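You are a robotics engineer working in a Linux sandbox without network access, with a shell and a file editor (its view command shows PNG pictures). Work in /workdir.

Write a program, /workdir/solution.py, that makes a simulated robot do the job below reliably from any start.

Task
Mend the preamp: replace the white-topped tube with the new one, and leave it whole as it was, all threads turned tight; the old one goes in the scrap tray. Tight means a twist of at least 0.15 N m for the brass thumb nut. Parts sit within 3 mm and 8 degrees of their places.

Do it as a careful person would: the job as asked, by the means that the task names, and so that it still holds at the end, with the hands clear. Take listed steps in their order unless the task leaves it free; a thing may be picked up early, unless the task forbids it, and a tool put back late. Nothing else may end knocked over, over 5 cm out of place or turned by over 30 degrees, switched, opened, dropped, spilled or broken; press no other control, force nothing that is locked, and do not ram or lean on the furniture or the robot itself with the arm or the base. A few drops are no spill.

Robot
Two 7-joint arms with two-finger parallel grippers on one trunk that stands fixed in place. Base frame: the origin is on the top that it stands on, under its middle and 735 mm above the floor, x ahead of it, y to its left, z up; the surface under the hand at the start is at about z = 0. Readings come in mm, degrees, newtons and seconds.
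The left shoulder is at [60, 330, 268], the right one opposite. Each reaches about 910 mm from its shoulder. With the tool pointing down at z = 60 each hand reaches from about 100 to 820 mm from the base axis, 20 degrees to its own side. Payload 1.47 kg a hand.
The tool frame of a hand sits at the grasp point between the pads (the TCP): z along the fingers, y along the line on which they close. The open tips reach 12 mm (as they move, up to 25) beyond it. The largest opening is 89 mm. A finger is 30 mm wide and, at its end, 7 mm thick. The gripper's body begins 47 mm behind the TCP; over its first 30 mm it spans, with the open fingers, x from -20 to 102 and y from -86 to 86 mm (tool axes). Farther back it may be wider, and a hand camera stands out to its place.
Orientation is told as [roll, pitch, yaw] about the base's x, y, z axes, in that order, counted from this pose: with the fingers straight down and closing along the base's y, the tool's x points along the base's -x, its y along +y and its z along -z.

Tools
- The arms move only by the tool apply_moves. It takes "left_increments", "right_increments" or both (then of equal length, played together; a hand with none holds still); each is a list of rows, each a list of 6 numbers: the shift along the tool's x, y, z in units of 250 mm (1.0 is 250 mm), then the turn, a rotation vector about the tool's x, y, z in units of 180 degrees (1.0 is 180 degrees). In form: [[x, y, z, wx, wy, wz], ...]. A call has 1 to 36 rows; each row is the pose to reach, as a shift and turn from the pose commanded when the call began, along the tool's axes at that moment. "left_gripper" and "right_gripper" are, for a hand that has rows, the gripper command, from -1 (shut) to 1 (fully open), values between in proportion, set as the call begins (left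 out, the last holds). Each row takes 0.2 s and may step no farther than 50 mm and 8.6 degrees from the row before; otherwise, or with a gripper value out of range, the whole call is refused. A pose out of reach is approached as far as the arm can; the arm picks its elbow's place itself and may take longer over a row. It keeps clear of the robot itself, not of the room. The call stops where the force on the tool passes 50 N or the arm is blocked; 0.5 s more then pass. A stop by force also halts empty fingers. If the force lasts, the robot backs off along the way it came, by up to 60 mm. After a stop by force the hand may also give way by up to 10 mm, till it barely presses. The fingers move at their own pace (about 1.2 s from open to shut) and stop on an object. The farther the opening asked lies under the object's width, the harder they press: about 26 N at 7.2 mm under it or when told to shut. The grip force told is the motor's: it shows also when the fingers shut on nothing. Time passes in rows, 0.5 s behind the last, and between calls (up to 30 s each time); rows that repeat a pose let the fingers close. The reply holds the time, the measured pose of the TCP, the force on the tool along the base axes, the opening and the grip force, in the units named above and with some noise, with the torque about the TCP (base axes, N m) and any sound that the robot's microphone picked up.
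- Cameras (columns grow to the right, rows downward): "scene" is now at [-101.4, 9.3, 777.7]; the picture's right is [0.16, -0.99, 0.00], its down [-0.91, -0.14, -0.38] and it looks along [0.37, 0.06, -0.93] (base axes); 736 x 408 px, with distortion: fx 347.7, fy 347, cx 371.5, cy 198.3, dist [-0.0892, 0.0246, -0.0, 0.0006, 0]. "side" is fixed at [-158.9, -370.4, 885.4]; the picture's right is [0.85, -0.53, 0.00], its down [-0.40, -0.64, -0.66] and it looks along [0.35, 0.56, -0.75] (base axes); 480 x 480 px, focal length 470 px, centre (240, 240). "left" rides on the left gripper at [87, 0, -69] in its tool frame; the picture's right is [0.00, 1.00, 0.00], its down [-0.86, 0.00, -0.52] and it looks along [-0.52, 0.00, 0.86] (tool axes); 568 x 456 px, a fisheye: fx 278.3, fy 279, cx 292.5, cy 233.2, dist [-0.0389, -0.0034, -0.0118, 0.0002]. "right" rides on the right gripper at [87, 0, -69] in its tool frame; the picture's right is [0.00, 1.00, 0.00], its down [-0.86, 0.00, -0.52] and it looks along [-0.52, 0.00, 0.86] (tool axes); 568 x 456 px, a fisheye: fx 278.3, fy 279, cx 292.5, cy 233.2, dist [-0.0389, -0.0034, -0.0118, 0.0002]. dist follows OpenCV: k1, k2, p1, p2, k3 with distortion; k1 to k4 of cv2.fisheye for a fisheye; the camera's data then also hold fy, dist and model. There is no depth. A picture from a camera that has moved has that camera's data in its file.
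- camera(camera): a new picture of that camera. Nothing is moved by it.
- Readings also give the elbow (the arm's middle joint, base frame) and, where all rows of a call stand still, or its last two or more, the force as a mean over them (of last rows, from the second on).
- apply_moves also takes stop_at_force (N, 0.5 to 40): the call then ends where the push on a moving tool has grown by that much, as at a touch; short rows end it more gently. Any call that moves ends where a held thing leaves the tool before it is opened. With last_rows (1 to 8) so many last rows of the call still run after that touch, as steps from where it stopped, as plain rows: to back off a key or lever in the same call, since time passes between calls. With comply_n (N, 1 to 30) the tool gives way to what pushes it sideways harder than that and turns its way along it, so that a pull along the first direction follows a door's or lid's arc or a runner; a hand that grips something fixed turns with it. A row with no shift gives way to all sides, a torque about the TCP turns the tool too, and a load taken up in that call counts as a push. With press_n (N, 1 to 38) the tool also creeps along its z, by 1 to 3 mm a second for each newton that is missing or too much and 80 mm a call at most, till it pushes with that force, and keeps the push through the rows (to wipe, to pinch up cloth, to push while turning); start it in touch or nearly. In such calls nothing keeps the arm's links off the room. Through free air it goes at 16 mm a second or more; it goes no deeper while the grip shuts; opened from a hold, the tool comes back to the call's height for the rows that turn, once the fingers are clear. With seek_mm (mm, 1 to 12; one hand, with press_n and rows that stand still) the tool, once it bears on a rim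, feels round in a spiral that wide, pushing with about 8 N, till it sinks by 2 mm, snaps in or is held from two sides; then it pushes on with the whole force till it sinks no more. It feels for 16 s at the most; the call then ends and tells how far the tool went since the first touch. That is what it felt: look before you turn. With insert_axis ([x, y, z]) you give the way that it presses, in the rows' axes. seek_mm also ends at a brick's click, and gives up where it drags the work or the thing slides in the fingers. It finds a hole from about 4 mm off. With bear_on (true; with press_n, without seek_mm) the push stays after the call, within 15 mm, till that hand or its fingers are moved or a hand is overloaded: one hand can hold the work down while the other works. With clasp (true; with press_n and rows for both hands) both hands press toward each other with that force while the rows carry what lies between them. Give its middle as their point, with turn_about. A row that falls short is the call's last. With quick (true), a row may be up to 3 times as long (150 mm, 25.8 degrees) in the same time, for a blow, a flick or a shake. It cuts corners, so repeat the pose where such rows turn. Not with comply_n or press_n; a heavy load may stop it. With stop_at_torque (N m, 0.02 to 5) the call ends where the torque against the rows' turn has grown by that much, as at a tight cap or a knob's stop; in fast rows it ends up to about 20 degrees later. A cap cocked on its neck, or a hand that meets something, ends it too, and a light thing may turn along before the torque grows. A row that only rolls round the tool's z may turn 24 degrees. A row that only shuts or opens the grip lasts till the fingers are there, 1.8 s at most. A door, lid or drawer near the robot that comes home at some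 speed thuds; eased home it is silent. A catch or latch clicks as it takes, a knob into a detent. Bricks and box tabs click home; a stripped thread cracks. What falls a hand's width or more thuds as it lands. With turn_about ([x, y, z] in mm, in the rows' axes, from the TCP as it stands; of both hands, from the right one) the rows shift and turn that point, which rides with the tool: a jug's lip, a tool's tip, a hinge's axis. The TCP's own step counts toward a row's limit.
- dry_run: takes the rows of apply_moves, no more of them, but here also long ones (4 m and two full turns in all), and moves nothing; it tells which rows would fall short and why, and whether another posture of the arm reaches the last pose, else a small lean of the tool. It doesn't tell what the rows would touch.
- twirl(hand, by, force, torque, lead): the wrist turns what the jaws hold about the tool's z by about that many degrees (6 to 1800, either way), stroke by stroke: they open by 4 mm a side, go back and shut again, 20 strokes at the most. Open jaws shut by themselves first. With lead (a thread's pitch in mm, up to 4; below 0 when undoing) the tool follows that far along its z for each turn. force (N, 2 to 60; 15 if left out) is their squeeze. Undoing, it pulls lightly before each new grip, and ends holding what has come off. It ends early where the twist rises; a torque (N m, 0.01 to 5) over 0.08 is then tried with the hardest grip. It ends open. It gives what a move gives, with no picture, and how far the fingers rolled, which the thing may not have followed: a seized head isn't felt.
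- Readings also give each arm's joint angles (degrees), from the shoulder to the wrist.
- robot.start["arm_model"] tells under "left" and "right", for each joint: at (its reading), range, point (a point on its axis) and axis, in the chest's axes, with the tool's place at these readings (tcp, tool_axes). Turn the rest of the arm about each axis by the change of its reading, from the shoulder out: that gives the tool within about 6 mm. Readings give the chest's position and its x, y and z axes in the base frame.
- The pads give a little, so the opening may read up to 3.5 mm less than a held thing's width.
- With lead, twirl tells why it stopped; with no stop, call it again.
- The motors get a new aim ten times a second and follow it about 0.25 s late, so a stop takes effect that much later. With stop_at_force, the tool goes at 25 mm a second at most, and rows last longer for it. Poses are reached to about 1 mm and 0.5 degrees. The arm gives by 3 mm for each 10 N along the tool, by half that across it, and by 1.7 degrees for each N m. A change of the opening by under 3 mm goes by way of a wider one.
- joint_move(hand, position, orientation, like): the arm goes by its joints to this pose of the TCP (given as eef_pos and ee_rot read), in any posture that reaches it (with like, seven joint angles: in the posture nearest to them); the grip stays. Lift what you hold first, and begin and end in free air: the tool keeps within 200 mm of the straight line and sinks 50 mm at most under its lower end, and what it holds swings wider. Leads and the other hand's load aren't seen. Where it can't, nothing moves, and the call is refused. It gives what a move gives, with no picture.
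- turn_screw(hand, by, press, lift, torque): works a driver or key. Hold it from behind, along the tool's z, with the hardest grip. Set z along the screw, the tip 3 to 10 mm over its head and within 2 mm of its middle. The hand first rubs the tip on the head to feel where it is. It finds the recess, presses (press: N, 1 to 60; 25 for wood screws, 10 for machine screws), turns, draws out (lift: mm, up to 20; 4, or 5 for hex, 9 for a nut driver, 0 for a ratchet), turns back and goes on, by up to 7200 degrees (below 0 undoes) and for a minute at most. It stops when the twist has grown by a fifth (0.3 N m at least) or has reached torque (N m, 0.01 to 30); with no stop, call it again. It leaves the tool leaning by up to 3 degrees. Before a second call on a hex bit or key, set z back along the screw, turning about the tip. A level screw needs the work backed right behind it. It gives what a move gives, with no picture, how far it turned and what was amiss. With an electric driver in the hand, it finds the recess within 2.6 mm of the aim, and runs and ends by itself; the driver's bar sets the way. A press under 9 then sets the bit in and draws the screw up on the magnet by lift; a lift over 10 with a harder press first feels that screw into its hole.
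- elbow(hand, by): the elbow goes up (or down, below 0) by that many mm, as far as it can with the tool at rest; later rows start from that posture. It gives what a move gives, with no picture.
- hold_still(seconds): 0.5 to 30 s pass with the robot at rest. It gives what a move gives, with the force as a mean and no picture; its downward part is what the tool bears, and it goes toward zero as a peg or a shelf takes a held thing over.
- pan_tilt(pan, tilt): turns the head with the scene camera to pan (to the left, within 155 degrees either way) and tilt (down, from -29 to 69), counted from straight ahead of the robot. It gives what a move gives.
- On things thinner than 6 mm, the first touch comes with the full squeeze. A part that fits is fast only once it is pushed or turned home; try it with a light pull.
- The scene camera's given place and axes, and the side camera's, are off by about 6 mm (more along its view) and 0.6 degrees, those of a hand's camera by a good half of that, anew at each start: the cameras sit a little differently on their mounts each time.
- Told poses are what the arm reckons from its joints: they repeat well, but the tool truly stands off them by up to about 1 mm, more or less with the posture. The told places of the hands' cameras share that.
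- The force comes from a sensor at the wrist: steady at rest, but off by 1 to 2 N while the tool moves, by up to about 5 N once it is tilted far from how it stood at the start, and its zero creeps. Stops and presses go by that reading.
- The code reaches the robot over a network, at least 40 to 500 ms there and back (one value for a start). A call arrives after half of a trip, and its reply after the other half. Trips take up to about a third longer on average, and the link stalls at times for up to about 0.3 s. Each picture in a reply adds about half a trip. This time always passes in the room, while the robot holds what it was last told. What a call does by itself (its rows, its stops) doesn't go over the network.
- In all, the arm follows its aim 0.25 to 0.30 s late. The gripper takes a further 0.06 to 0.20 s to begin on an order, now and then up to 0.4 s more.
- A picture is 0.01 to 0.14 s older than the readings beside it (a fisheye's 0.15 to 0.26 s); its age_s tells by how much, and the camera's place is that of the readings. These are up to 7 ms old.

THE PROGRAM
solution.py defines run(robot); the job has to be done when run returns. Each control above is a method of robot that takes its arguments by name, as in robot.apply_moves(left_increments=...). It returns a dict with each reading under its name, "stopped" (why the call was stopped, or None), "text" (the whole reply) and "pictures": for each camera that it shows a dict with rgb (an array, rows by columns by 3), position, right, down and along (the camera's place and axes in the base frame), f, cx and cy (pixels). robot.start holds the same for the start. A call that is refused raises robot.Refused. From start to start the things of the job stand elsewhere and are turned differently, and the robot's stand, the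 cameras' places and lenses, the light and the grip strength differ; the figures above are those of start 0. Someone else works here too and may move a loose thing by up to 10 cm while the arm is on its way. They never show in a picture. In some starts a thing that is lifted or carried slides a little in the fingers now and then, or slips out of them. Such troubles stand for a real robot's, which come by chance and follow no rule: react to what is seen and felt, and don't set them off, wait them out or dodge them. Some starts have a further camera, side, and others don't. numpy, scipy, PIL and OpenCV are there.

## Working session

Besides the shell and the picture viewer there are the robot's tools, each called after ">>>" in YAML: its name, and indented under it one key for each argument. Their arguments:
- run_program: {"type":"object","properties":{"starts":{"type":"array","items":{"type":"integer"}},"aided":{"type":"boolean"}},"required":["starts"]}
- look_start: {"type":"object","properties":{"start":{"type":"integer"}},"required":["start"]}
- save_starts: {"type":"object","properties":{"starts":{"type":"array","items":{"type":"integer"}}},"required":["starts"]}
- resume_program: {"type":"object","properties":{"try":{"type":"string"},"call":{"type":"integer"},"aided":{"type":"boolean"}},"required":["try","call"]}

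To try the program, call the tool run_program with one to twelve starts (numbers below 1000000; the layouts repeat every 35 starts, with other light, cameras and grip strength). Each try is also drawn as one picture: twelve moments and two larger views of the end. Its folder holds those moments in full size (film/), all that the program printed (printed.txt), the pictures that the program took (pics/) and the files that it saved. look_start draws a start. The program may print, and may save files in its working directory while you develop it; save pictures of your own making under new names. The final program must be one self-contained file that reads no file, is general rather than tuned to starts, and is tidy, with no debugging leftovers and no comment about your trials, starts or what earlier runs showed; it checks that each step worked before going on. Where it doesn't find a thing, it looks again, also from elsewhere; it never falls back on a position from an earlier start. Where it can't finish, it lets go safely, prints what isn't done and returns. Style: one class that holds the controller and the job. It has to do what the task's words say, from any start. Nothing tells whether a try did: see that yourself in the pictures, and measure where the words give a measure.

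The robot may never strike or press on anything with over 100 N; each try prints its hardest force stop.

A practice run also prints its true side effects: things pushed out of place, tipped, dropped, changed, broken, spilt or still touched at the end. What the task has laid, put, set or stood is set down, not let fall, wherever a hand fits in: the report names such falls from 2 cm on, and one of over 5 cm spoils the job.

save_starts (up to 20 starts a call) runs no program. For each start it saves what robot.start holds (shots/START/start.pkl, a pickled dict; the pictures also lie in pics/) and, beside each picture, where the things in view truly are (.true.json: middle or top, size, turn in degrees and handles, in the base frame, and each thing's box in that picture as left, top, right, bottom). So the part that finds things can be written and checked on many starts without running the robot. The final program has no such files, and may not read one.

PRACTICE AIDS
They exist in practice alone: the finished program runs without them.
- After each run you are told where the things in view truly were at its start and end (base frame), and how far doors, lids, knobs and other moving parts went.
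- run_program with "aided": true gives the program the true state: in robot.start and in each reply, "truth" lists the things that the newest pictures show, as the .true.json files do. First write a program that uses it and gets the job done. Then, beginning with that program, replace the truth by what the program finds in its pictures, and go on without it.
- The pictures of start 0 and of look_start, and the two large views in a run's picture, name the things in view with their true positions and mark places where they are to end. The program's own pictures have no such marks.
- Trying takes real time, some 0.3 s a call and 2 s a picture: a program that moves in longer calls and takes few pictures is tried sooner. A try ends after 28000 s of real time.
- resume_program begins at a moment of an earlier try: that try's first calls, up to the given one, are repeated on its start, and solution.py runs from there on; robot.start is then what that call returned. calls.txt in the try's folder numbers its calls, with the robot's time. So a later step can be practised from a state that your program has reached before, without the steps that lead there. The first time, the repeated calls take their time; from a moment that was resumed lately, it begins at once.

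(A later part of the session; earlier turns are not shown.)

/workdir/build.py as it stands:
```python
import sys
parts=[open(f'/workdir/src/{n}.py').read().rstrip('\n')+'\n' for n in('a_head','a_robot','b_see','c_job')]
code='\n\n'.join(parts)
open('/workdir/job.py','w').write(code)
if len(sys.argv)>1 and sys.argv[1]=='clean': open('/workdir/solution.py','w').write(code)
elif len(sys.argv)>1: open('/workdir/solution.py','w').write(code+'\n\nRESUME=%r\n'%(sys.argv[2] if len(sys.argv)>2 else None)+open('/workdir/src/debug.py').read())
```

```bash
cd /workdir && sed -n 431,860p src/c_job.py; cat src/debug.py
```

```text
                if len(views) < 2:
                    views += self.inspect(np.r_[point[:2], CAGE_TOP - 10 if name == "cage" else STUD_TOP],
                                          apart, FROM_ABOVE)
                found = self.spot(name, views, point, 25)
                if not found or found.score < 0.3:
                    found = self.spot(name, views, point, 140)
                if found and np.linalg.norm((found.centre - point)[:2]) < 35:
                    found.views = views
                    return found
                if found:
                    continue
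            for hand in HANDS:
                self.use(hand)
                if self.spot(name, self.overview(), self.board, 520):
                    break
            else:
                break
        raise RuntimeError(f"the {name} isn't to be seen")

    def hand_for(self, name, point):
        far = np.linalg.norm((point - self.models["right"].point[0])[:2]) > 620
        return "left" if far and "tube" in name else "right"

    # ------------------------------------------------------------------------------ carrying

    def spots_for(self, name, lying=False):
        """Points where a thing may be put down, each with its cost."""
        if name == "old tube" and "tray" in self.loose:
            tray = self.loose["tray"]
            return [(tray.middle + tray.axes @ (u, 0, TRAY_FLOOR - tray.middle[2]), abs(u) / 2)
                    for u in (0, -15, 15, -30, 30)]
        own, rate = (LYING_SPOT, 0.1) if lying else (WAITING[name], 1)
        others = (grid(np.arange(-20, 81, 20), [-215, -198]) if name == "cage" else
                  grid(np.arange(-10, 71, 20), [-200, -170, -300]) if lying else
                  grid(np.arange(40, 101, 15), np.arange(-220, -129, 15)))
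        spots = np.vstack([own, others.reshape(-1, 2)])
        points = placed(self.board, np.c_[spots, MAT * (spots[:, 1] > BOARD[1][0])])
        return sorted(zip(points, rate * np.linalg.norm(spots - own, axis=1)), key=lambda spot: spot[1])

    def drops(self, load, hand=None, choice=None):
        """Workable poses that put a load down the way up that it is to rest."""
        cage, scrap = load.name == "cage", load.name == "old tube"
        opening = 75 if cage else 42
        points, fingers = load.points @ load.resting.T, np.vstack(hand_shape(opening)[0]) @ load.resting.T
        foot = np.r_[(points.min(0) + points.max(0))[:2] / 2, min(points[:, 2].min(), fingers[:, 2].min() - 2.5)]
        turns = [0] if cage else np.arange(-180, 180, 15)
        rate = 0.25 if load.lying and not scrap else 0.01
        goals = [pose(spot - turned(UP, turn) @ foot, turned(UP, turn) @ load.resting, opening,
                      cost + rate * abs(turn))
                 for spot, cost in self.spots_for(load.name, load.lying)[:choice] for turn in turns]
        return self.workable(goals, [load.name, "tray" * scrap], load=load.points, hand=hand)

    def set_aside(self):
        """Puts what the hand holds where it is to wait."""
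        self.put(self.approach(self.drops(self.held)))

    def put(self, goal, leeway=np.inf):
        """Lowers what the hand holds till it bears, at most leeway over the goal, and lets go of it."""
        name = self.held.name
        if self.touch_down(goal) > leeway:
            raise RuntimeError(f"the {name} met something on its way down")
        points = self.aim.position + self.held.points @ self.aim.tool.T
        self.last_seen[name] = (points.min(0) + points.max(0)) / 2
        self.loose[name] = block((0, 0, 0), *np.c_[points.min(0), points.max(0)], 12 * (name != "cage"))
        self.release()

    def take_tube(self, tube, grasp, load):
        """Sees that a tube is still under the hand, and lifts it."""
        _, score = fit_tube([self.look()], tube, (2, 2, 0), self.solids(load.name, "tray", back=190))
        if score < 0.12:
            raise RuntimeError(f"the {load.name} isn't where it was")
        self.take_hold(load.name, grasp)
        self.lift(load)

    def carrying_plans(self, name, tube, hand):
        """Ways for a hand to move a tube, as (cost, grasp, load), the best first.

        A tube stands on its thin spigot, so it is stood up only if its lean is known exactly.
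        """
        plans, kinds = [], tube_grasps(tube)
        for lying in {0: [False], FLAT_TILT: [False, True]}.get(tube.tilt, [True]):
            for grasps in kinds:
                if tube_load(name, tube, grasps[0], lying).resting[2, 2] > -0.45:
                    continue
                for grasp in islice(self.workable(grasps, [name], hand=hand), 1 if tube.tilt else 3):
                    load = tube_load(name, tube, grasp, lying)
                    if drop := next(self.drops(load, hand, 4), None):
                        plans.append((grasp.cost + drop.cost + 40 * (lying and name == "new tube"), grasp, load))
        return sorted(plans, key=lambda plan: plan[0])

    def fetch_tube(self, name, tube):
        """Lifts a tube in a grasp with which it can be put where it is to go."""
        plans = {hand: self.carrying_plans(name, tube, hand) for hand in HANDS}
        for hand in sorted(filter(plans.get, HANDS), key=lambda hand: plans[hand][0][0] - 10 * (hand == self.hand)):
            self.use(hand)
            for _, grasp, load in plans[hand][:40]:
                if self.go_over([grasp]):
                    return self.take_tube(tube, grasp, load)
        raise RuntimeError(f"the fingers found no room round the {name}")

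    # ------------------------------------------------------------------------------ the steps

    def survey(self):
        self.preamp, score = caged_preamp(self.first_looks)
        self.board = self.preamp
        if score < 0.4:
            for hand in HANDS:
                self.use(hand)
                self.first_looks += [self.look(), self.look("scene")]
            raise RuntimeError("the preamp doesn't show")
        views = []
        for hand in ("left", "right"):
            self.use(hand)
            overview = self.overview()
            self.calibrate(overview)
            views += overview
        solids = self.solids()
        self.board, _ = fit_place(lambda places, gap: outline_score(
            views, places, BOARD, MAT, greyness, gap, solids), self.preamp, (8, 8, 2))
        self.spot("tray", views, self.board, 700)
        self.spot("new tube", views, self.board, 520)
        if "tray" not in self.loose:
            self.find("tray")

    def ready_tube(self):
        """Gets the new tube to stand on the free end of the mat, and returns it."""
        name = "new tube"
        for _ in range(6):
            tube = self.find(name, 90)
            gaps = [np.linalg.norm((spot - tube.centre)[:2]) for spot, _ in self.spots_for(name)]
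            if tube.tilt == 0 and (gaps[0] < 25 if "cage" in self.fitted else min(gaps) < 15):
                return tube
            self.fetch_tube(name, tube)
            self.set_aside()
        raise RuntimeError("the new tube won't stay standing")

    def sight_nut_on_stud(self, name, turn):
        """A nut's top as seen from both ends of a stroke, and the yaw at which the stroke begins.

        A stroke is half a turn, on the side that keeps the hand's camera off the left arm.
        """
        self.use("right")
        guess = self.on_preamp(NUTS[name], CAGE_TOP + NUT_HEIGHT + 3)
        middle = bearing(guess - self.models["right"].point[0]) - 230
        views = []
        for yaw in (middle - turn / 2, middle + turn / 2):
            self.approach([pose(guess + UP * 55, downward(yaw), 45)], 0)
            views.append(self.look())
        top, score = fit_nut(views, guess, (12, 12, 6))
        if score < 0.35:
            self.check_preamp(self.overview())
            raise RuntimeError(f"the {name} isn't on its stud")
        return top, middle + turn / 2

    def grip_nut_on_stud(self, name, turn):
        """Shuts the hand on a nut for a stroke, and tells the height of the nut's top."""
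        top, yaw = self.sight_nut_on_stud(name, turn)
        grasp = pose(top + UP * (NUT_HOLD - NUT_HEIGHT + 0.5), downward(yaw))
        self.move(raised(grasp, 30))
        self.take_hold(name, grasp)
        return top[2]

    def regrip(self, name, angle):
        self.grip(34)
        self.twist(angle)
        self.shut_on(name)

    def remove_nut(self, name):
        if name not in self.fitted:
            return self.stow_nut(name)
        top = self.grip_nut_on_stud(name, -180)
        for stroke in range(4 * THREAD_TURNS):
            self.twist(-180, PITCH)
            if (stroke + 1) / 2 * PITCH + top - CAGE_TOP - NUT_HEIGHT > THREAD_TURNS * PITCH:
                if self.comes_loose(5):
                    grasp = self.measured()
                    centre = grasp.position - UP * (NUT_HOLD - NUT_HEIGHT / 2)
                    self.lift(carried(name, nut_shape(centre, UP), grasp))
                    return self.set_aside()
            self.regrip(name, 180)
        raise RuntimeError(f"the {name} doesn't come off")

    def stow_nut(self, name):
        """Moves a stray nut to where it is to wait; one that the cage is in the way of is left for later."""
        nut = self.find(name, 90)
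        if self.fetch_nut(name, nut):
            self.set_aside()
        elif "cage" in self.fitted and nut.centre[2] > CAGE_TOP:
            raise RuntimeError(f"the fingers found no room round the {name}")

    def gather_nuts(self):
        for name in NUTS:
            spot, _ = self.spots_for(name)[0]
            if np.linalg.norm((spot - self.last_seen[name])[:2]) > 12:
                self.stow_nut(name)

    def open_again(self):
        """Takes the cage off once more, for a nut that has fallen where the hand has no room."""
        for name in NUTS.keys() & self.fitted.keys():
            self.remove_nut(name)
        self.remove_cage()
        self.gather_nuts()
        self.fit_cage()

    def take_nut(self, name):
        """Lifts a loose nut upright and by its middle, moving it as often as that takes."""
        for _ in range(6):
            nut = self.find(name, 90)
            if not self.fetch_nut(name, nut):
                self.open_again()
                raise RuntimeError(f"the fingers found no room round the {name}")
            square = self.held.resting[2, 2] < -0.999 and self.held.width > 2 * NUT_RADIUS - 4
            if nut.tilt == 0 and square and np.linalg.norm(self.held.points.mean(0)[:2]) < 3:
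                return
            self.set_aside()
        raise RuntimeError(f"the {name} won't lie the right way up")

    def nut_plans(self, name, nut, lean, aside, share, roll):
        """Grasps in which the fingers shut on the nut alone, and with which it can be put down."""
        solids = self.solids(name)
        grasps = (grasp for grasp in self.workable(nut_grasps(nut, lean, roll, aside), [name], share=share)
                  if hand_room(pose(grasp.position, grasp.tool, 23 if grasp.opening > 28 else 12),
                               solids, None, share) > 0)
        return (grasp for grasp in islice(grasps, 6) if any(self.drops(nut_load(name, nut, grasp, roll))))

    def fetch_nut(self, name, nut):
        """Lifts a nut, and tells whether the hand had room for that."""
        rolls = [(lean, 0, 1, roll) for lean, roll in NUT_ROLLS[int((nut.tilt + 35) // 90)]]
        misses = 0
        for *reach, roll in rolls + [(*reach, 0) for reach in NUT_REACHES]:
            if misses < 4 and (grasp := self.go_over(self.nut_plans(name, nut, *reach, roll))):
                if self.sinks_to(shifted(grasp, self.nut_shift(name, nut) / 2)):
                    self.shut_on(name)
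                    self.lift(nut_load(name, nut, self.aim, roll))
                    return True
                self.move(raised(grasp, HOVER), pace=20)
                misses += 1
        return False

    def nut_shift(self, name, nut):
        """Sees that a nut is still under the hand, and tells how far off it shows from there."""
        views = [self.look()]
        if hidden(self.solids(name, "tray", back=190), views[0].eye, nut.centre - 4 * UP):
            return np.zeros(3)
        centre, score = climb(lambda centres: nut_score(
            views, centres, np.tile(nut.axis, (len(centres), 1)), 1.5), nut.centre, (2, 2, 0))
        if score < 0.2 and nut_colour(views, nut.centre, nut.axis) < 0.55:
            raise RuntimeError(f"the {name} isn't where it was")
        return centre - nut.centre

    def take_cage(self, place, top):
        grasp = self.approach([pose((*place[:2], top - CAGE_HEIGHT + CAGE_HOLD), downward(place[2] - 90), 78)])
        if top < CAGE_TOP:
            middle, score = fit_cage_top(self.look(), (*place[:2], top), place[2], (8, 24, 0))
            if score < 0.5 or np.linalg.norm(middle[:2] - place[:2]) > 6:
                raise RuntimeError("the cage isn't where it was")
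        self.take_hold("cage", grasp)
        self.lift(carried("cage", placed(place, shell(*CAGE, (top - CAGE_HEIGHT, top), spacing=14)), grasp))
        self.move(raised(grasp, CAGE_HEIGHT + 35), pace=20)

    def take_loose_cage(self):
        cage = self.find("cage")
        self.take_cage(cage.place, cage.centre[2])

    def remove_cage(self):
        if "cage" in self.fitted:
            self.check_preamp(self.overview(120))
            self.take_cage(self.preamp, CAGE_TOP)
        elif "cage" not in self.loose:
            self.take_loose_cage()
        if self.held:
            self.set_aside()

    def fitted_tube(self, v):
        return Record(centre=self.on_preamp(v, CHASSIS + 1 + TUBE_LENGTH / 2), axis=UP, tilt=0)

    def inspect_open_preamp(self):
        views = self.overview()
        self.check_preamp(views)
        return views

    def scrap_tube(self):
        name = "old tube"
        if name in self.fitted:
            views = self.inspect_open_preamp()
            white = {v: whiteness(views, self.fitted_tube(v)) for v in (-SOCKET_V, SOCKET_V)}
            if not np.ptp(list(white.values())) > 0.15:
                raise RuntimeError("neither tube's top is plainly white")
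            self.socket = max(white, key=white.get)
            self.fitted.update({name: self.socket, "other tube": -self.socket})
            tube = self.fitted_tube(self.socket)
        else:
            tube = self.find(name, 90)
            if beside(self.find("tray").solid, tube.centre) < -5:
                return
        self.fetch_tube(name, tube)
        for _ in range(3):
            expected = self.last_seen["tray"]
            goal = self.approach(self.drops(self.held))
            tray = self.spot("tray", [self.look()], expected, 160)
            if tray is None:
                self.set_aside()
                raise RuntimeError("the tray isn't where it was")
            if np.linalg.norm(tray.centre - expected) < 8:
                break
        del self.loose["tray"]  # Should the tube meet the rim, it is to wait on the mat.
        self.put(goal, TRAY_RIM - TRAY_FLOOR - 4)
        self.loose["tray"], point = tray.solid, self.last_seen[name]
        tube = self.spot(name, self.inspect(point, 120, without=[name, "tray"]), point, 110)
        if tube and beside(tray.solid, tube.centre) > -5:
            raise RuntimeError("the old tube is beside the tray")

    def fit_tube(self):
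        if "new tube" not in self.fitted:
            self.insert_tube()
        for _ in range(4):
            views, tube = self.inspect_open_preamp(), self.fitted_tube(self.socket)
            solids = self.solids("new tube")
            tube.centre, score = fit_tube(views, tube, (2, 2, 0), solids)
            mark = mark_bearing(views, tube, solids)
            if score < 0.1 or mark is None:
                raise RuntimeError("the new tube doesn't show in its socket")
            askew = wrapped(mark - self.preamp[2] - 180)
            if abs(askew) < 4:
                return
            seat = self.on_preamp(self.socket, CHASSIS + 1 + TUBE_HOLD)
            self.take_hold("new tube", self.approach([pose(seat, downward(self.preamp[2] + askew - 90), 42)]))
            self.twist(askew, pace=3, stop_at_torque=0.15)
            self.release()
        raise RuntimeError("the new tube sits askew")

    def insert_tube(self):
        name = "new tube"
        tube = self.ready_tube()
        solids = self.solids(name)
        mark = mark_bearing(tube.views, tube, solids)
        if mark is None:
            mark = mark_bearing(self.inspect(tube.centre, 45, without=[name]), tube, solids)
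        if mark is None:
            raise RuntimeError("the new tube's red mark doesn't show")
        hold = tube.centre + UP * (TUBE_HOLD - TUBE_LENGTH / 2)
        grasp = self.approach(self.workable(
            [pose(hold, downward(mark - 180 + turn), 45, cost) for turn, cost in FITTING_TURNS], [name]))
        self.take_tube(tube, grasp, tube_load(name, tube, grasp))
        seat = self.on_preamp(self.socket, CHASSIS + 1 + TUBE_HOLD)
        goal = pose(seat, turned(UP, self.preamp[2] + 180 - mark) @ grasp.tool, 27)
        self.approach([goal], 100)
        self.sounds.clear()
        for rim_height in (8, 2):
            if "snap" not in self.sounds:
                self.feel_into(goal, 22, rim_height)
        if not ("snap" in self.sounds or self.measured().position[2] < seat[2] + 2) or self.comes_loose(3):
            raise RuntimeError("the new tube's pins don't go in")
        self.fitted[name] = self.socket
        self.release()

    def fit_cage(self):
        if "cage" not in self.fitted:
            self.take_loose_cage()
            goal = pose(self.on_preamp(0, CHASSIS + CAGE_HOLD), downward(self.preamp[2] - 90))
            self.approach([goal], CAGE_HEIGHT + 35)
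            view, gripped = self.look(), self.measured().position + UP * (CAGE_HEIGHT - CAGE_HOLD)
            middle, score = fit_cage_top(view, gripped - UP * 10, self.preamp[2], (3, 10, 14))
            if score > 0.42:  # It may have slid in the fingers.
                goal = shifted(goal, gripped - middle)
                self.move(raised(goal, CAGE_HEIGHT + 35))
            if self.feel_into(goal, 8, 10) < 10:  # Lifted a little, it hangs square again.
                goal = pose(np.r_[self.aim.position[:2], goal.position[2]], goal.tool)
                self.follow(pose(self.aim.position + UP * 6, goal.tool), pace=2)
            if self.feel_into(goal, 8, 30) > 10:
                self.move(raised(goal, CAGE_HEIGHT + 35), pace=10)
                raise RuntimeError("the cage doesn't go over the tubes and its studs")
            self.fitted["cage"] = 0
            self.release()
        self.check_preamp(self.overview(120))

    def set_nut_on_stud(self, name):
        if "cage" not in self.fitted:
            self.open_again()
        self.take_nut(name)
        seat = self.on_preamp(NUTS[name], CAGE_TOP + THREAD_TURNS * PITCH + NUT_HOLD)
        goal = self.approach([pose(seat, downward(self.preamp[2] - 180))], 40)
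        if self.feel_into(goal, 5, 3) > 3:
            raise RuntimeError(f"the {name} doesn't go over its stud")
        self.fitted[name] = NUTS[name]
        self.release()

    def fit_nut(self, name):
        if name not in self.fitted:
            self.set_nut_on_stud(name)
        self.grip_nut_on_stud(name, 180)
        start, snug = self.aim, False
        for _ in range(5 * THREAD_TURNS):
            if snug and self.turn_tight():
                break
            snug = not snug and self.twist(180, PITCH, 15, stop_at_torque=0.12)
            self.regrip(name, 45 - (turn_between(start.tool, self.aim.tool)[2] + 45) % 360)
        else:
            raise RuntimeError(f"the {name} doesn't get tight")
        self.release()
        top, _ = self.sight_nut_on_stud(name, -180)
        if top[2] > CAGE_TOP + NUT_HEIGHT + 2.5:
            self.remove_nut(name)
            raise RuntimeError(f"the {name} got tight before it was down")

    def turn_tight(self):
        """Turns a snug nut on with the hardest grip, and tells whether it held against the twist."""
        reply = self.call("twirl", hand=self.hand, by=90, torque=TIGHT, lead=PITCH)
        self.aim = self.measured()
        return "torque asked for" in (reply["stopped"] or "")

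    def try_nuts(self):
        """Sees to it that each nut is still tight once the other one has drawn the cage down."""
        for name in NUTS:
            if name in self.fitted:
                self.grip_nut_on_stud(name, 180)
                tight = self.turn_tight()
                self.release()
                if tight:
                    continue
            self.fit_nut(name)


def run(robot):
    PreampRepair(robot).run()
import pickle,time,os
np.set_printoptions(precision=1,suppress=True,linewidth=220)
LOG=open('log.txt','w',buffering=1)
def log(*a): print(*a,file=LOG)
class Spy:
    def __init__(s,r): s.r=r;s.start=r.start;s.Refused=r.Refused;s.n=0;s.job=None;s.truth=None
    def __getattr__(s,name):
        def f(**kw):
            s.n+=1
            if s.n>1300: raise SystemExit('dev guard: calls')
            try: rep=getattr(s.r,name)(**kw)
            except s.Refused as e: log(s.n,name,'REFUSED',e);raise
            h=kw.get('hand') or s.job.hand
            if rep.get('truth'): s.truth=rep['truth']
            if name=='dry_run':
                if 'fall short' in rep['text']: log(s.n,'dry',rep['text'][:230])
            elif name=='camera':
                j=s.job;p=dict(rep['pictures'][kw['camera']]);p['state']={k:v for k,v in j.readings.items() if k not in('pictures','text','arm_model','truth')};p['truth']=rep.get('truth');p['job']=state(j)
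                pickle.dump(p,open(f'v{s.n:04d}.pkl','wb'));log(s.n,'PIC',kw['camera'])
            else:
                o={k.split('_',1)[-1] if 'gripper' in k else k:(round(v,2) if np.isscalar(v) and not isinstance(v,str) else len(v)) for k,v in kw.items() if k not in('position','orientation','hand','like')}
                n=o.pop(h+'_increments','J');snd=[l for l in rep['text'].split('\n') if 'heard' in l]
                if name=='twirl': log('   twirl:',[l for l in rep['text'].split('\n') if 'rolled' in l or 'stopped' in l])
                log(s.n,f"t{rep['time']:.0f}",h[0],n,o or '',np.array(rep[h+'_eef_pos']),np.array(rep[h+'_ee_rot']).round(),'F',np.array(rep[h+'_force']),'Mz',rep[h+'_moment'][2],'w',rep[h+'_grip_width'],'q',np.round(rep[h+'_joint angles']).astype(int),('STOP '+rep['stopped'][:110]) if rep['stopped'] else '',*snd)
                if rep.get('truth') and 140<rep[h+'_eef_pos'][2]<160 and 20<rep[h+'_grip_width']<37: log('      nuts',[(int(t['centre'][1]),int(t['yaw'])) for t in rep['truth'] if 'nut' in t['name'] and t['centre'][2]>120])
                if rep[h+'_elbow'][2]<330: log('      LOW elbow',rep[h+'_elbow'])
            return rep
        return f
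KEYS=('mounts','hand','aim','held','preamp','board','socket','fitted','loose','last_seen')
def state(j): return {k:getattr(j,k) for k in KEYS}
def brief(x):
    if isinstance(x,Record): return '{'+' '.join(f'{k}={np.round(v,2).tolist()}' for k,v in vars(x).items() if k in('centre','axis','score','place','tilt'))+'}'
    if isinstance(x,tuple): return ' '.join(map(brief,x))
    return str(x if x is None else np.round(x,2).tolist())
def traced(name):
    f=globals()[name]
    def g(*a,**k):
        traced.depth+=1
        try: r=f(*a,**k)
        finally: traced.depth-=1
        if traced.depth==0: log('   =',name,brief(r))
        return r
    globals()[name]=g
traced.depth=0
for _n in('fit_cage_top','climb','fit_nut','fit_tube','fit_place','spot_tube','spot_nut','spot_cage','spot_tray','whiteness','mark_bearing','caged_preamp'): traced(_n)
def run(robot):
    spy=Spy(robot);skip=[]
    if RESUME:
        saved=pickle.load(open(RESUME,'rb'));spy.start={**saved['start'],**robot.start,'pictures':{}};spy.n=saved['n'];skip=saved['done']
    job=spy.job=PreampRepair(spy)
    if RESUME: vars(job).update(saved['job'])
    done=list(skip);fails=[];attempt=job.attempt
    def logged(words,step):
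        if words in skip: return True
        log('##',words,'after call',spy.n,time.strftime('%H:%M:%S'),'preamp',job.preamp)
        pickle.dump(dict(job=state(job),n=spy.n,done=done,start={k:v for k,v in spy.start.items() if k!='pictures'}),open(f's{spy.n:04d}.pkl','wb'))
        def told():
            try: step()
            except RuntimeError as e:
                log('!!',e);fails.append(words)
                if len(fails)>6 or fails.count(words)>3: raise SystemExit('dev guard')
                raise
        ok=attempt(words,told)
        if ok and words not in('draw back','let go') and not words.endswith(' down'): done.append(words)
        if spy.truth: log('   truth',[(t['name'][:9],*t.get('centre',t.get('top')),t.get('yaw'),t.get('tilt')) for t in spy.truth if 'shirt' not in t['name'] and 'leaf' not in t['name']].__repr__().replace('.0','').replace("'",''))
        return ok
    job.attempt=logged
    job.run()
```

```bash
cd /workdir && python3 build.py dev && python3 -c "import ast;ast.parse(open('solution.py').read())"
```

```text
(no output)
```

>>> run_program:
  starts: [70,71,72,73,74,75,76,77,78,79,80,81]
  aided: true

```text
start 70: the program ran to its end; ended at 1301 s after 678 calls; force stops 0; side effects: none; picture: runs/043_start70/film.png
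truly, at the start (base frame, mm): tube cage middle [195.0, 150.0, 81.0], turned -90.0 degrees; tube middle [195.0, 176.0, 77.0], turned -90.0 degrees; tube middle [87.0, 220.0, 37.0], turned 159.0 degrees; brass thumb nut middle [195.0, 218.0, 129.0], turned -90.0 degrees; brass thumb nut middle [195.0, 82.0, 129.0], turned -90.0 degrees; white-topped tube middle [195.0, 124.0, 77.0], turned -90.0 degrees; scrap tray top [229.0, -220.0, 4.0], turned -89.0 degrees; teal band t-shirt middle [405.0, 572.0, 36.0], its own corners (two of the hem, then the upper outer ends) [[326.0, 572.0, 2.0], [398.0, 583.0, 2.0], [452.0, 479.0, 1.0], [350.0, 655.0, 1.0]], the middle of its top edge [487.0, 559.0, 5.0], 19% lying open; preamp leaflet middle [511.0, 132.0, 133.0], turned -94.0 degrees; tube preamp middle [219.0, 150.0, 72.0], turned -90.0 degrees; preamp board middle [225.0, 150.0, 12.0], turned -90.0 degrees
truly, at the end (base frame, mm): tube cage middle [196.0, 150.0, 81.0], turned -90.0 degrees; tube middle [196.0, 177.0, 77.0], turned -90.0 degrees; tube middle [196.0, 125.0, 77.0], turned -91.0 degrees; brass thumb nut middle [196.0, 219.0, 129.0], turned 127.0 degrees; brass thumb nut middle [196.0, 83.0, 129.0], turned -118.0 degrees; white-topped tube middle [231.0, -216.0, 41.0], turned -90.0 degrees; scrap tray top [229.0, -220.0, 4.0], turned -89.0 degrees; preamp leaflet middle [511.0, 132.0, 133.0], turned -94.0 degrees; tube preamp middle [220.0, 151.0, 72.0], turned -90.0 degrees; orange band t-shirt middle [395.0, -272.0, 36.0], its own corners (two of the hem, then the upper outer ends) [[474.0, -272.0, 2.0], [402.0, -283.0, 2.0], [348.0, -179.0, 1.0], [450.0, -355.0, 1.0]], the middle of its top edge [313.0, -259.0, 5.0], 19% lying open; scrap tray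 middle [229.0, -220.0, 14.0], turned -89.0 degrees; preamp board middle [225.0, 150.0, 12.0], turned -90.0 degrees
The preamp is mended.

start 71: the program ran to its end; ended at 1287 s after 660 calls; force stops 0; side effects: none; picture: runs/043_start71/film.png
truly, at the start (base frame, mm): tube cage middle [195.0, 150.0, 81.0], turned -90.0 degrees; tube middle [195.0, 176.0, 77.0], turned -90.0 degrees; tube middle [223.0, 383.0, 46.0], turned 158.0 degrees; brass thumb nut middle [195.0, 218.0, 129.0], turned -90.0 degrees; brass thumb nut middle [195.0, 82.0, 129.0], turned -90.0 degrees; white-topped tube middle [195.0, 124.0, 77.0], turned -90.0 degrees; scrap tray top [229.0, -198.0, 4.0], turned -108.0 degrees; teal band t-shirt middle [405.0, 572.0, 36.0], its own corners (two of the hem, then the upper outer ends) [[326.0, 572.0, 2.0], [398.0, 583.0, 2.0], [452.0, 479.0, 1.0], [350.0, 655.0, 1.0]], the middle of its top edge [487.0, 559.0, 5.0], 19% lying open; preamp leaflet middle [495.0, 104.0, 133.0], turned -75.0 degrees; tube preamp middle [219.0, 150.0, 72.0], turned -90.0 degrees; preamp board middle [225.0, 150.0, 12.0], turned -90.0 degrees
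truly, at the end (base frame, mm): tube cage middle [193.0, 148.0, 81.0], turned -89.0 degrees; tube middle [193.0, 175.0, 77.0], turned -89.0 degrees; tube middle [194.0, 122.0, 77.0], turned -88.0 degrees; brass thumb nut middle [193.0, 217.0, 129.0], turned -52.0 degrees; brass thumb nut middle [195.0, 81.0, 129.0], turned -121.0 degrees; white-topped tube middle [232.0, -193.0, 41.0], turned -90.0 degrees; scrap tray top [229.0, -198.0, 4.0], turned -108.0 degrees; preamp leaflet middle [495.0, 104.0, 133.0], turned -75.0 degrees; tube preamp middle [218.0, 149.0, 72.0], turned -89.0 degrees; orange band t-shirt middle [395.0, -272.0, 36.0], its own corners (two of the hem, then the upper outer ends) [[474.0, -273.0, 2.0], [402.0, -283.0, 2.0], [348.0, -180.0, 1.0], [450.0, -355.0, 1.0]], the middle of its top edge [313.0, -259.0, 5.0], 19% lying open; scrap tray middle [229.0, -198.0, 14.0], turned -108.0 degrees; preamp board middle [225.0, 149.0, 12.0], turned -90.0 degrees
The preamp is mended.

start 72: the program ran to its end; ended at 1295 s after 693 calls; force stops 0; side effects: none; picture: runs/043_start72/film.png
truly, at the start (base frame, mm): tube cage middle [245.0, 200.0, 81.0], turned -90.0 degrees; tube middle [245.0, 226.0, 77.0], turned -90.0 degrees; tube middle [338.0, 330.0, 36.0], turned -170.0 degrees; brass thumb nut middle [245.0, 268.0, 129.0], turned -90.0 degrees; brass thumb nut middle [245.0, 132.0, 129.0], turned -90.0 degrees; white-topped tube middle [245.0, 174.0, 77.0], turned -90.0 degrees; scrap tray top [239.0, -235.0, 4.0], turned -82.0 degrees; preamp leaflet middle [529.0, 218.0, 133.0], turned -96.0 degrees; teal band t-shirt middle [455.0, 622.0, 36.0], its own corners (two of the hem, then the upper outer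 ends) [[376.0, 622.0, 2.0], [448.0, 633.0, 2.0], [502.0, 529.0, 1.0], [400.0, 705.0, 1.0]], the middle of its top edge [537.0, 609.0, 5.0], 19% lying open; tube preamp middle [269.0, 200.0, 72.0], turned -90.0 degrees; orange band t-shirt middle [445.0, -222.0, 36.0], its own corners (two of the hem, then the upper outer ends) [[524.0, -223.0, 2.0], [452.0, -233.0, 2.0], [398.0, -130.0, 1.0], [500.0, -305.0, 1.0]], the middle of its top edge [363.0, -209.0, 5.0], 19% lying open; preamp board middle [275.0, 200.0, 12.0], turned -90.0 degrees
truly, at the end (base frame, mm): tube cage middle [245.0, 204.0, 81.0], turned -90.0 degrees; tube middle [246.0, 230.0, 77.0], turned -90.0 degrees; tube middle [246.0, 178.0, 77.0], turned -90.0 degrees; brass thumb nut middle [246.0, 272.0, 129.0], turned 177.0 degrees; brass thumb nut middle [246.0, 136.0, 129.0], turned -128.0 degrees; white-topped tube middle [240.0, -228.0, 41.0], turned -90.0 degrees; scrap tray top [239.0, -235.0, 4.0], turned -82.0 degrees; orange band t-shirt middle [445.0, -222.0, 36.0], its own corners (two of the hem, then the upper outer ends) [[524.0, -223.0, 2.0], [452.0, -233.0, 2.0], [398.0, -130.0, 1.0], [500.0, -305.0, 1.0]], the middle of its top edge [363.0, -209.0, 5.0], 19% lying open; preamp leaflet middle [529.0, 218.0, 133.0], turned -96.0 degrees; tube preamp middle [270.0, 204.0, 72.0], turned -90.0 degrees; scrap tray middle [239.0, -235.0, 14.0], turned -82.0 degrees; preamp board middle [275.0, 202.0, 12.0], turned -90.0 degrees
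The preamp is mended.

start 73: the program ran to its end; ended at 1153 s after 646 calls; force stops 0; side effects: none; picture: runs/043_start73/film.png
truly, at the start (base frame, mm): tube cage middle [245.0, 200.0, 81.0], turned -90.0 degrees; tube middle [245.0, 226.0, 77.0], turned -90.0 degrees; tube middle [230.0, 340.0, 46.0], turned -56.0 degrees; brass thumb nut middle [245.0, 268.0, 129.0], turned -90.0 degrees; brass thumb nut middle [245.0, 132.0, 129.0], turned -90.0 degrees; white-topped tube middle [245.0, 174.0, 77.0], turned -90.0 degrees; scrap tray top [229.0, -238.0, 4.0], turned -93.0 degrees; preamp leaflet middle [504.0, 210.0, 133.0], turned -91.0 degrees; teal band t-shirt middle [455.0, 622.0, 36.0], its own corners (two of the hem, then the upper outer ends) [[376.0, 622.0, 2.0], [448.0, 633.0, 2.0], [502.0, 529.0, 1.0], [400.0, 705.0, 1.0]], the middle of its top edge [537.0, 609.0, 5.0], 19% lying open; tube preamp middle [269.0, 200.0, 72.0], turned -90.0 degrees; orange band t-shirt middle [445.0, -222.0, 36.0], its own corners (two of the hem, then the upper outer ends) [[524.0, -223.0, 2.0], [452.0, -233.0, 2.0], [398.0, -130.0, 1.0], [500.0, -305.0, 1.0]], the middle of its top edge [363.0, -209.0, 5.0], 19% lying open; preamp board middle [275.0, 200.0, 12.0], turned -90.0 degrees
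truly, at the end (base frame, mm): tube cage middle [243.0, 199.0, 81.0], turned -90.0 degrees; tube middle [244.0, 226.0, 77.0], turned -90.0 degrees; tube middle [244.0, 174.0, 77.0], turned -91.0 degrees; brass thumb nut middle [244.0, 268.0, 129.0], turned 125.0 degrees; brass thumb nut middle [244.0, 132.0, 129.0], turned -143.0 degrees; white-topped tube middle [232.0, -232.0, 41.0], turned -90.0 degrees; scrap tray top [229.0, -238.0, 4.0], turned -93.0 degrees; orange band t-shirt middle [445.0, -222.0, 36.0], its own corners (two of the hem, then the upper outer ends) [[524.0, -223.0, 2.0], [452.0, -233.0, 2.0], [398.0, -130.0, 1.0], [500.0, -305.0, 1.0]], the middle of its top edge [363.0, -209.0, 5.0], 19% lying open; preamp leaflet middle [504.0, 210.0, 133.0], turned -91.0 degrees; tube preamp middle [268.0, 200.0, 72.0], turned -90.0 degrees; scrap tray middle [229.0, -238.0, 14.0], turned -93.0 degrees; preamp board middle [274.0, 200.0, 12.0], turned -90.0 degrees
The preamp is mended.

start 74: the program ran to its end; ended at 1272 s after 699 calls; force stops 0; side effects: none; picture: runs/043_start74/film.png
truly, at the start (base frame, mm): tube cage middle [245.0, 200.0, 81.0], turned -90.0 degrees; tube middle [245.0, 226.0, 77.0], turned -90.0 degrees; tube middle [134.0, 182.0, 37.0], turned 74.0 degrees; brass thumb nut middle [245.0, 268.0, 129.0], turned -90.0 degrees; brass thumb nut middle [245.0, 132.0, 129.0], turned -90.0 degrees; white-topped tube middle [245.0, 174.0, 77.0], turned -90.0 degrees; scrap tray top [247.0, -205.0, 4.0], turned -91.0 degrees; tube preamp middle [269.0, 200.0, 72.0], turned -90.0 degrees; preamp leaflet middle [511.0, 218.0, 133.0], turned -92.0 degrees; teal band t-shirt middle [455.0, 622.0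, 36.0], its own corners (two of the hem, then the upper outer ends) [[376.0, 622.0, 2.0], [448.0, 633.0, 2.0], [502.0, 529.0, 1.0], [400.0, 705.0, 1.0]], the middle of its top edge [537.0, 609.0, 5.0], 19% lying open; preamp board middle [275.0, 200.0, 12.0], turned -90.0 degrees
truly, at the end (base frame, mm): tube cage middle [246.0, 200.0, 81.0], turned -90.0 degrees; tube middle [246.0, 227.0, 77.0], turned -90.0 degrees; tube middle [246.0, 175.0, 77.0], turned -92.0 degrees; brass thumb nut middle [246.0, 269.0, 129.0], turned 132.0 degrees; brass thumb nut middle [246.0, 133.0, 129.0], turned -126.0 degrees; white-topped tube middle [247.0, -199.0, 41.0], turned -90.0 degrees; scrap tray top [247.0, -205.0, 4.0], turned -91.0 degrees; orange band t-shirt middle [445.0, -222.0, 36.0], its own corners (two of the hem, then the upper outer ends) [[524.0, -223.0, 2.0], [452.0, -233.0, 2.0], [398.0, -130.0, 1.0], [500.0, -305.0, 1.0]], the middle of its top edge [363.0, -209.0, 5.0], 19% lying open; preamp leaflet middle [511.0, 218.0, 133.0], turned -92.0 degrees; scrap tray middle [247.0, -205.0, 14.0], turned -91.0 degrees; tube preamp middle [270.0, 201.0, 72.0], turned -90.0 degrees; preamp board middle [276.0, 200.0, 12.0], turned -90.0 degrees
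The preamp is mended.

start 75: the program ran to its end; ended at 1319 s after 724 calls; force stops 0; side effects: none; picture: runs/043_start75/film.png
truly, at the start (base frame, mm): tube cage middle [245.0, 200.0, 81.0], turned -90.0 degrees; tube middle [245.0, 226.0, 77.0], turned -90.0 degrees; tube middle [232.0, 423.0, 46.0], turned 99.0 degrees; brass thumb nut middle [245.0, 268.0, 129.0], turned -90.0 degrees; brass thumb nut middle [245.0, 132.0, 129.0], turned -90.0 degrees; white-topped tube middle [245.0, 174.0, 77.0], turned -90.0 degrees; scrap tray top [260.0, -228.0, 4.0], turned -77.0 degrees; tube preamp middle [269.0, 200.0, 72.0], turned -90.0 degrees; teal band t-shirt middle [455.0, 622.0, 36.0], its own corners (two of the hem, then the upper outer ends) [[376.0, 622.0, 2.0], [448.0, 633.0, 2.0], [502.0, 529.0, 1.0], [400.0, 705.0, 1.0]], the middle of its top edge [537.0, 609.0, 5.0], 19% lying open; preamp leaflet middle [557.0, 165.0, 133.0], turned -92.0 degrees; preamp board middle [275.0, 200.0, 12.0], turned -90.0 degrees; orange band t-shirt middle [445.0, -222.0, 36.0], its own corners (two of the hem, then the upper outer ends) [[524.0, -223.0, 2.0], [452.0, -233.0, 2.0], [398.0, -130.0, 1.0], [500.0, -305.0, 1.0]], the middle of its top edge [363.0, -209.0, 5.0], 19% lying open
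truly, at the end (base frame, mm): tube cage middle [244.0, 201.0, 81.0], turned -90.0 degrees; tube middle [245.0, 227.0, 77.0], turned -90.0 degrees; tube middle [245.0, 175.0, 77.0], turned -94.0 degrees; brass thumb nut middle [245.0, 269.0, 129.0], turned -175.0 degrees; brass thumb nut middle [244.0, 133.0, 129.0], turned -124.0 degrees; white-topped tube middle [263.0, -226.0, 41.0], turned -90.0 degrees; scrap tray top [260.0, -228.0, 4.0], turned -77.0 degrees; orange band t-shirt middle [445.0, -222.0, 36.0], its own corners (two of the hem, then the upper outer ends) [[524.0, -223.0, 2.0], [452.0, -233.0, 2.0], [398.0, -130.0, 1.0], [500.0, -305.0, 1.0]], the middle of its top edge [363.0, -209.0, 5.0], 19% lying open; preamp leaflet middle [557.0, 165.0, 133.0], turned -92.0 degrees; tube preamp middle [269.0, 201.0, 72.0], turned -90.0 degrees; scrap tray middle [260.0, -228.0, 14.0], turned -77.0 degrees; preamp board middle [275.0, 200.0, 12.0], turned -90.0 degrees
Trying to take off the left nut: the left nut slipped out
The preamp is mended.

start 76: the program ran to its end; ended at 1392 s after 756 calls; force stops 0; side effects: none; picture: runs/043_start76/film.png
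truly, at the start (base frame, mm): tube cage middle [195.0, 150.0, 81.0], turned -90.0 degrees; tube middle [240.0, 283.0, 35.0], turned -54.0 degrees; brass thumb nut middle [195.0, 218.0, 129.0], turned -90.0 degrees; brass thumb nut middle [195.0, 82.0, 129.0], turned -90.0 degrees; scrap tray top [221.0, -213.0, 4.0], turned -86.0 degrees; preamp leaflet middle [491.0, 109.0, 133.0], turned -89.0 degrees; tube preamp middle [219.0, 150.0, 72.0], turned -90.0 degrees; teal band t-shirt middle [405.0, 572.0, 36.0], its own corners (two of the hem, then the upper outer ends) [[326.0, 572.0, 2.0], [398.0, 583.0, 2.0], [452.0, 479.0, 1.0], [350.0, 655.0, 1.0]], the middle of its top edge [487.0, 559.0, 5.0], 19% lying open; preamp board middle [225.0, 150.0, 12.0], turned -90.0 degrees
truly, at the end (base frame, mm): tube cage middle [195.0, 149.0, 81.0], turned -89.0 degrees; tube middle [195.0, 176.0, 77.0], turned -90.0 degrees; tube middle [196.0, 124.0, 77.0], turned -93.0 degrees; brass thumb nut middle [195.0, 218.0, 129.0], turned 128.0 degrees; brass thumb nut middle [196.0, 82.0, 129.0], turned -119.0 degrees; white-topped tube middle [222.0, -207.0, 41.0], turned -90.0 degrees; scrap tray top [221.0, -213.0, 4.0], turned -86.0 degrees; preamp leaflet middle [491.0, 109.0, 133.0], turned -89.0 degrees; tube preamp middle [219.0, 150.0, 72.0], turned -90.0 degrees; orange band t-shirt middle [395.0, -272.0, 36.0], its own corners (two of the hem, then the upper outer ends) [[474.0, -273.0, 2.0], [402.0, -283.0, 2.0], [348.0, -180.0, 1.0], [450.0, -355.0, 1.0]], the middle of its top edge [313.0, -259.0, 5.0], 19% lying open; scrap tray middle [221.0, -213.0, 14.0], turned -86.0 degrees; preamp board middle [225.0, 150.0, 12.0], turned -90.0 degrees
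The preamp is mended.

start 77: the program ran to its end; ended at 1253 s after 680 calls; force stops 0; side effects: none; picture: runs/043_start77/film.png
truly, at the start (base frame, mm): tube cage middle [245.0, 200.0, 81.0], turned -90.0 degrees; tube middle [245.0, 226.0, 77.0], turned -90.0 degrees; tube middle [201.0, 349.0, 46.0], turned 50.0 degrees; brass thumb nut middle [245.0, 268.0, 129.0], turned -90.0 degrees; brass thumb nut middle [245.0, 132.0, 129.0], turned -90.0 degrees; white-topped tube middle [245.0, 174.0, 77.0], turned -90.0 degrees; scrap tray top [222.0, -240.0, 4.0], turned -95.0 degrees; preamp leaflet middle [529.0, 182.0, 133.0], turned -103.0 degrees; tube preamp middle [269.0, 200.0, 72.0], turned -90.0 degrees; preamp board middle [275.0, 200.0, 12.0], turned -90.0 degrees; orange band t-shirt middle [445.0, -222.0, 36.0], its own corners (two of the hem, then the upper outer ends) [[524.0, -223.0, 2.0], [452.0, -233.0, 2.0], [398.0, -130.0, 1.0], [500.0, -305.0, 1.0]], the middle of its top edge [363.0, -209.0, 5.0], 19% lying open; teal band t-shirt middle [455.0, 622.0, 36.0], its own corners (two of the hem, then the upper outer ends) [[376.0, 622.0, 2.0], [448.0, 633.0, 2.0], [502.0, 529.0, 1.0], [400.0, 705.0, 1.0]], the middle of its top edge [537.0, 609.0, 5.0], 19% lying open
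truly, at the end (base frame, mm): tube cage middle [245.0, 198.0, 81.0], turned -90.0 degrees; tube middle [245.0, 225.0, 77.0], turned -90.0 degrees; tube middle [246.0, 173.0, 77.0], turned -92.0 degrees; brass thumb nut middle [245.0, 267.0, 129.0], turned 125.0 degrees; brass thumb nut middle [246.0, 131.0, 129.0], turned -123.0 degrees; white-topped tube middle [237.0, -241.0, 41.0], turned -90.0 degrees; scrap tray top [222.0, -240.0, 4.0], turned -95.0 degrees; orange band t-shirt middle [445.0, -222.0, 36.0], its own corners (two of the hem, then the upper outer ends) [[524.0, -223.0, 2.0], [452.0, -233.0, 2.0], [398.0, -130.0, 1.0], [500.0, -305.0, 1.0]], the middle of its top edge [363.0, -209.0, 5.0], 19% lying open; preamp leaflet middle [529.0, 182.0, 133.0], turned -103.0 degrees; tube preamp middle [269.0, 199.0, 72.0], turned -90.0 degrees; scrap tray middle [222.0, -240.0, 14.0], turned -95.0 degrees; preamp board middle [275.0, 200.0, 12.0], turned -90.0 degrees
The preamp is mended.

start 78: the program ran to its end; ended at 1182 s after 652 calls; force stops 0; side effects: none; picture: runs/043_start78/film.png
truly, at the start (base frame, mm): tube cage middle [245.0, 200.0, 81.0], turned -90.0 degrees; tube middle [245.0, 226.0, 77.0], turned -90.0 degrees; tube middle [141.0, 221.0, 37.0], turned 119.0 degrees; brass thumb nut middle [245.0, 268.0, 129.0], turned -90.0 degrees; brass thumb nut middle [245.0, 132.0, 129.0], turned -90.0 degrees; white-topped tube middle [245.0, 174.0, 77.0], turned -90.0 degrees; scrap tray top [251.0, -224.0, 4.0], turned -73.0 degrees; preamp leaflet middle [509.0, 206.0, 133.0], turned -86.0 degrees; teal band t-shirt middle [455.0, 622.0, 36.0], its own corners (two of the hem, then the upper outer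 ends) [[376.0, 622.0, 2.0], [448.0, 633.0, 2.0], [502.0, 529.0, 1.0], [400.0, 705.0, 1.0]], the middle of its top edge [537.0, 609.0, 5.0], 19% lying open; tube preamp middle [269.0, 200.0, 72.0], turned -90.0 degrees; orange band t-shirt middle [445.0, -222.0, 36.0], its own corners (two of the hem, then the upper outer ends) [[524.0, -222.0, 2.0], [452.0, -233.0, 2.0], [398.0, -129.0, 1.0], [500.0, -305.0, 1.0]], the middle of its top edge [363.0, -209.0, 5.0], 19% lying open; preamp board middle [275.0, 200.0, 12.0], turned -90.0 degrees
truly, at the end (base frame, mm): tube cage middle [246.0, 201.0, 81.0], turned -90.0 degrees; tube middle [247.0, 228.0, 77.0], turned -90.0 degrees; tube middle [247.0, 176.0, 77.0], turned -88.0 degrees; brass thumb nut middle [247.0, 270.0, 129.0], turned -47.0 degrees; brass thumb nut middle [247.0, 134.0, 129.0], turned -125.0 degrees; white-topped tube middle [252.0, -220.0, 41.0], turned -90.0 degrees; scrap tray top [251.0, -224.0, 4.0], turned -73.0 degrees; orange band t-shirt middle [445.0, -222.0, 36.0], its own corners (two of the hem, then the upper outer ends) [[524.0, -222.0, 2.0], [452.0, -233.0, 2.0], [398.0, -129.0, 1.0], [500.0, -305.0, 1.0]], the middle of its top edge [363.0, -209.0, 5.0], 19% lying open; preamp leaflet middle [509.0, 206.0, 133.0], turned -86.0 degrees; tube preamp middle [271.0, 202.0, 72.0], turned -90.0 degrees; scrap tray middle [251.0, -224.0, 14.0], turned -73.0 degrees; preamp board middle [276.0, 201.0, 12.0], turned -90.0 degrees
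The preamp is mended.

start 79: the program ran to its end; ended at 1263 s after 683 calls; force stops 0; side effects: none; picture: runs/043_start79/film.png
truly, at the start (base frame, mm): tube cage middle [245.0, 200.0, 81.0], turned -90.0 degrees; tube middle [245.0, 226.0, 77.0], turned -90.0 degrees; tube middle [251.0, 452.0, 37.0], turned 1.0 degrees; brass thumb nut middle [245.0, 268.0, 129.0], turned -90.0 degrees; brass thumb nut middle [245.0, 132.0, 129.0], turned -90.0 degrees; white-topped tube middle [245.0, 174.0, 77.0], turned -90.0 degrees; scrap tray top [242.0, -231.0, 4.0], turned -114.0 degrees; teal band t-shirt middle [455.0, 622.0, 36.0], its own corners (two of the hem, then the upper outer ends) [[376.0, 622.0, 2.0], [448.0, 633.0, 2.0], [502.0, 529.0, 1.0], [400.0, 705.0, 1.0]], the middle of its top edge [537.0, 609.0, 5.0], 19% lying open; tube preamp middle [269.0, 200.0, 72.0], turned -90.0 degrees; preamp leaflet middle [573.0, 168.0, 133.0], turned -81.0 degrees; preamp board middle [275.0, 200.0, 12.0], turned -90.0 degrees
truly, at the end (base frame, mm): tube cage middle [243.0, 199.0, 81.0], turned -89.0 degrees; tube middle [244.0, 225.0, 77.0], turned -90.0 degrees; tube middle [243.0, 173.0, 77.0], turned -89.0 degrees; brass thumb nut middle [244.0, 267.0, 129.0], turned 172.0 degrees; brass thumb nut middle [244.0, 131.0, 129.0], turned -124.0 degrees; white-topped tube middle [242.0, -227.0, 41.0], turned -90.0 degrees; scrap tray top [242.0, -231.0, 4.0], turned -114.0 degrees; orange band t-shirt middle [445.0, -222.0, 36.0], its own corners (two of the hem, then the upper outer ends) [[524.0, -222.0, 2.0], [452.0, -233.0, 2.0], [398.0, -129.0, 1.0], [500.0, -305.0, 1.0]], the middle of its top edge [363.0, -209.0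, 5.0], 19% lying open; preamp leaflet middle [573.0, 168.0, 133.0], turned -81.0 degrees; tube preamp middle [268.0, 199.0, 72.0], turned -90.0 degrees; scrap tray middle [242.0, -231.0, 14.0], turned -114.0 degrees; preamp board middle [275.0, 200.0, 12.0], turned -90.0 degrees
The preamp is mended.

start 80: the program ran to its end; ended at 1490 s after 708 calls; force stops 0; side effects: none; picture: runs/043_start80/film.png
truly, at the start (base frame, mm): tube cage middle [245.0, 250.0, 81.0], turned -90.0 degrees; tube middle [245.0, 276.0, 77.0], turned -90.0 degrees; tube middle [331.0, 598.0, 15.0], turned 66.0 degrees; brass thumb nut middle [245.0, 318.0, 129.0], turned -90.0 degrees; brass thumb nut middle [245.0, 182.0, 129.0], turned -90.0 degrees; scrap tray top [244.0, -194.0, 4.0], turned -109.0 degrees; preamp leaflet middle [544.0, 217.0, 133.0], turned -86.0 degrees; tube preamp middle [269.0, 250.0, 72.0], turned -90.0 degrees; orange band t-shirt middle [445.0, -172.0, 36.0], its own corners (two of the hem, then the upper outer ends) [[524.0, -173.0, 2.0], [452.0, -183.0, 2.0], [398.0, -80.0, 1.0], [500.0, -255.0, 1.0]], the middle of its top edge [363.0, -159.0, 5.0], 19% lying open; preamp board middle [275.0, 250.0, 12.0], turned -90.0 degrees; teal band t-shirt middle [455.0, 672.0, 36.0], its own corners (two of the hem, then the upper outer ends) [[376.0, 672.0, 2.0], [448.0, 683.0, 2.0], [502.0, 579.0, 1.0], [400.0, 755.0, 1.0]], the middle of its top edge [537.0, 659.0, 5.0], 19% lying open; scrap tray middle [244.0, -194.0, 14.0], turned -109.0 degrees
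truly, at the end (base frame, mm): tube cage middle [246.0, 251.0, 81.0], turned -90.0 degrees; tube middle [247.0, 278.0, 77.0], turned -90.0 degrees; tube middle [248.0, 226.0, 77.0], turned -89.0 degrees; brass thumb nut middle [247.0, 320.0, 129.0], turned -10.0 degrees; brass thumb nut middle [246.0, 184.0, 129.0], turned 179.0 degrees; white-topped tube middle [243.0, -188.0, 41.0], turned -90.0 degrees; scrap tray top [244.0, -194.0, 4.0], turned -109.0 degrees; orange band t-shirt middle [445.0, -172.0, 36.0], its own corners (two of the hem, then the upper outer ends) [[524.0, -173.0, 2.0], [452.0, -183.0, 2.0], [398.0, -80.0, 1.0], [500.0, -255.0, 1.0]], the middle of its top edge [363.0, -159.0, 5.0], 19% lying open; scrap tray middle [244.0, -194.0, 14.0], turned -109.0 degrees; preamp leaflet middle [544.0, 217.0, 133.0], turned -86.0 degrees; tube preamp middle [270.0, 251.0, 72.0], turned -90.0 degrees
The preamp is mended.

start 81: the program ran to its end; ended at 1326 s after 687 calls; force stops 0; side effects: none; picture: runs/043_start81/film.png
truly, at the start (base frame, mm): tube cage middle [245.0, 200.0, 81.0], turned -90.0 degrees; tube middle [245.0, 226.0, 77.0], turned -90.0 degrees; tube middle [151.0, 142.0, 37.0], turned 58.0 degrees; brass thumb nut middle [245.0, 268.0, 129.0], turned -90.0 degrees; brass thumb nut middle [245.0, 132.0, 129.0], turned -90.0 degrees; white-topped tube middle [245.0, 174.0, 77.0], turned -90.0 degrees; scrap tray top [254.0, -232.0, 4.0], turned -78.0 degrees; preamp leaflet middle [486.0, 250.0, 133.0], turned -88.0 degrees; teal band t-shirt middle [455.0, 622.0, 36.0], its own corners (two of the hem, then the upper outer ends) [[376.0, 622.0, 2.0], [448.0, 633.0, 2.0], [502.0, 529.0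, 1.0], [400.0, 705.0, 1.0]], the middle of its top edge [537.0, 609.0, 5.0], 19% lying open; tube preamp middle [269.0, 200.0, 72.0], turned -90.0 degrees; preamp board middle [275.0, 200.0, 12.0], turned -90.0 degrees
truly, at the end (base frame, mm): tube cage middle [246.0, 203.0, 81.0], turned -90.0 degrees; tube middle [246.0, 229.0, 77.0], turned -90.0 degrees; tube middle [245.0, 177.0, 77.0], turned -90.0 degrees; brass thumb nut middle [246.0, 271.0, 129.0], turned -92.0 degrees; brass thumb nut middle [246.0, 135.0, 129.0], turned -157.0 degrees; white-topped tube middle [255.0, -226.0, 41.0], turned -90.0 degrees; scrap tray top [254.0, -232.0, 4.0], turned -78.0 degrees; orange band t-shirt middle [445.0, -222.0, 36.0], its own corners (two of the hem, then the upper outer ends) [[524.0, -222.0, 2.0], [452.0, -233.0, 2.0], [398.0, -129.0, 1.0], [500.0, -305.0, 1.0]], the middle of its top edge [363.0, -209.0, 5.0], 19% lying open; preamp leaflet middle [486.0, 250.0, 133.0], turned -88.0 degrees; tube preamp middle [270.0, 203.0, 72.0], turned -90.0 degrees; scrap tray middle [254.0, -232.0, 14.0], turned -78.0 degrees; preamp board middle [275.0, 201.0, 12.0], turned -90.0 degrees
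The preamp is mended.
```

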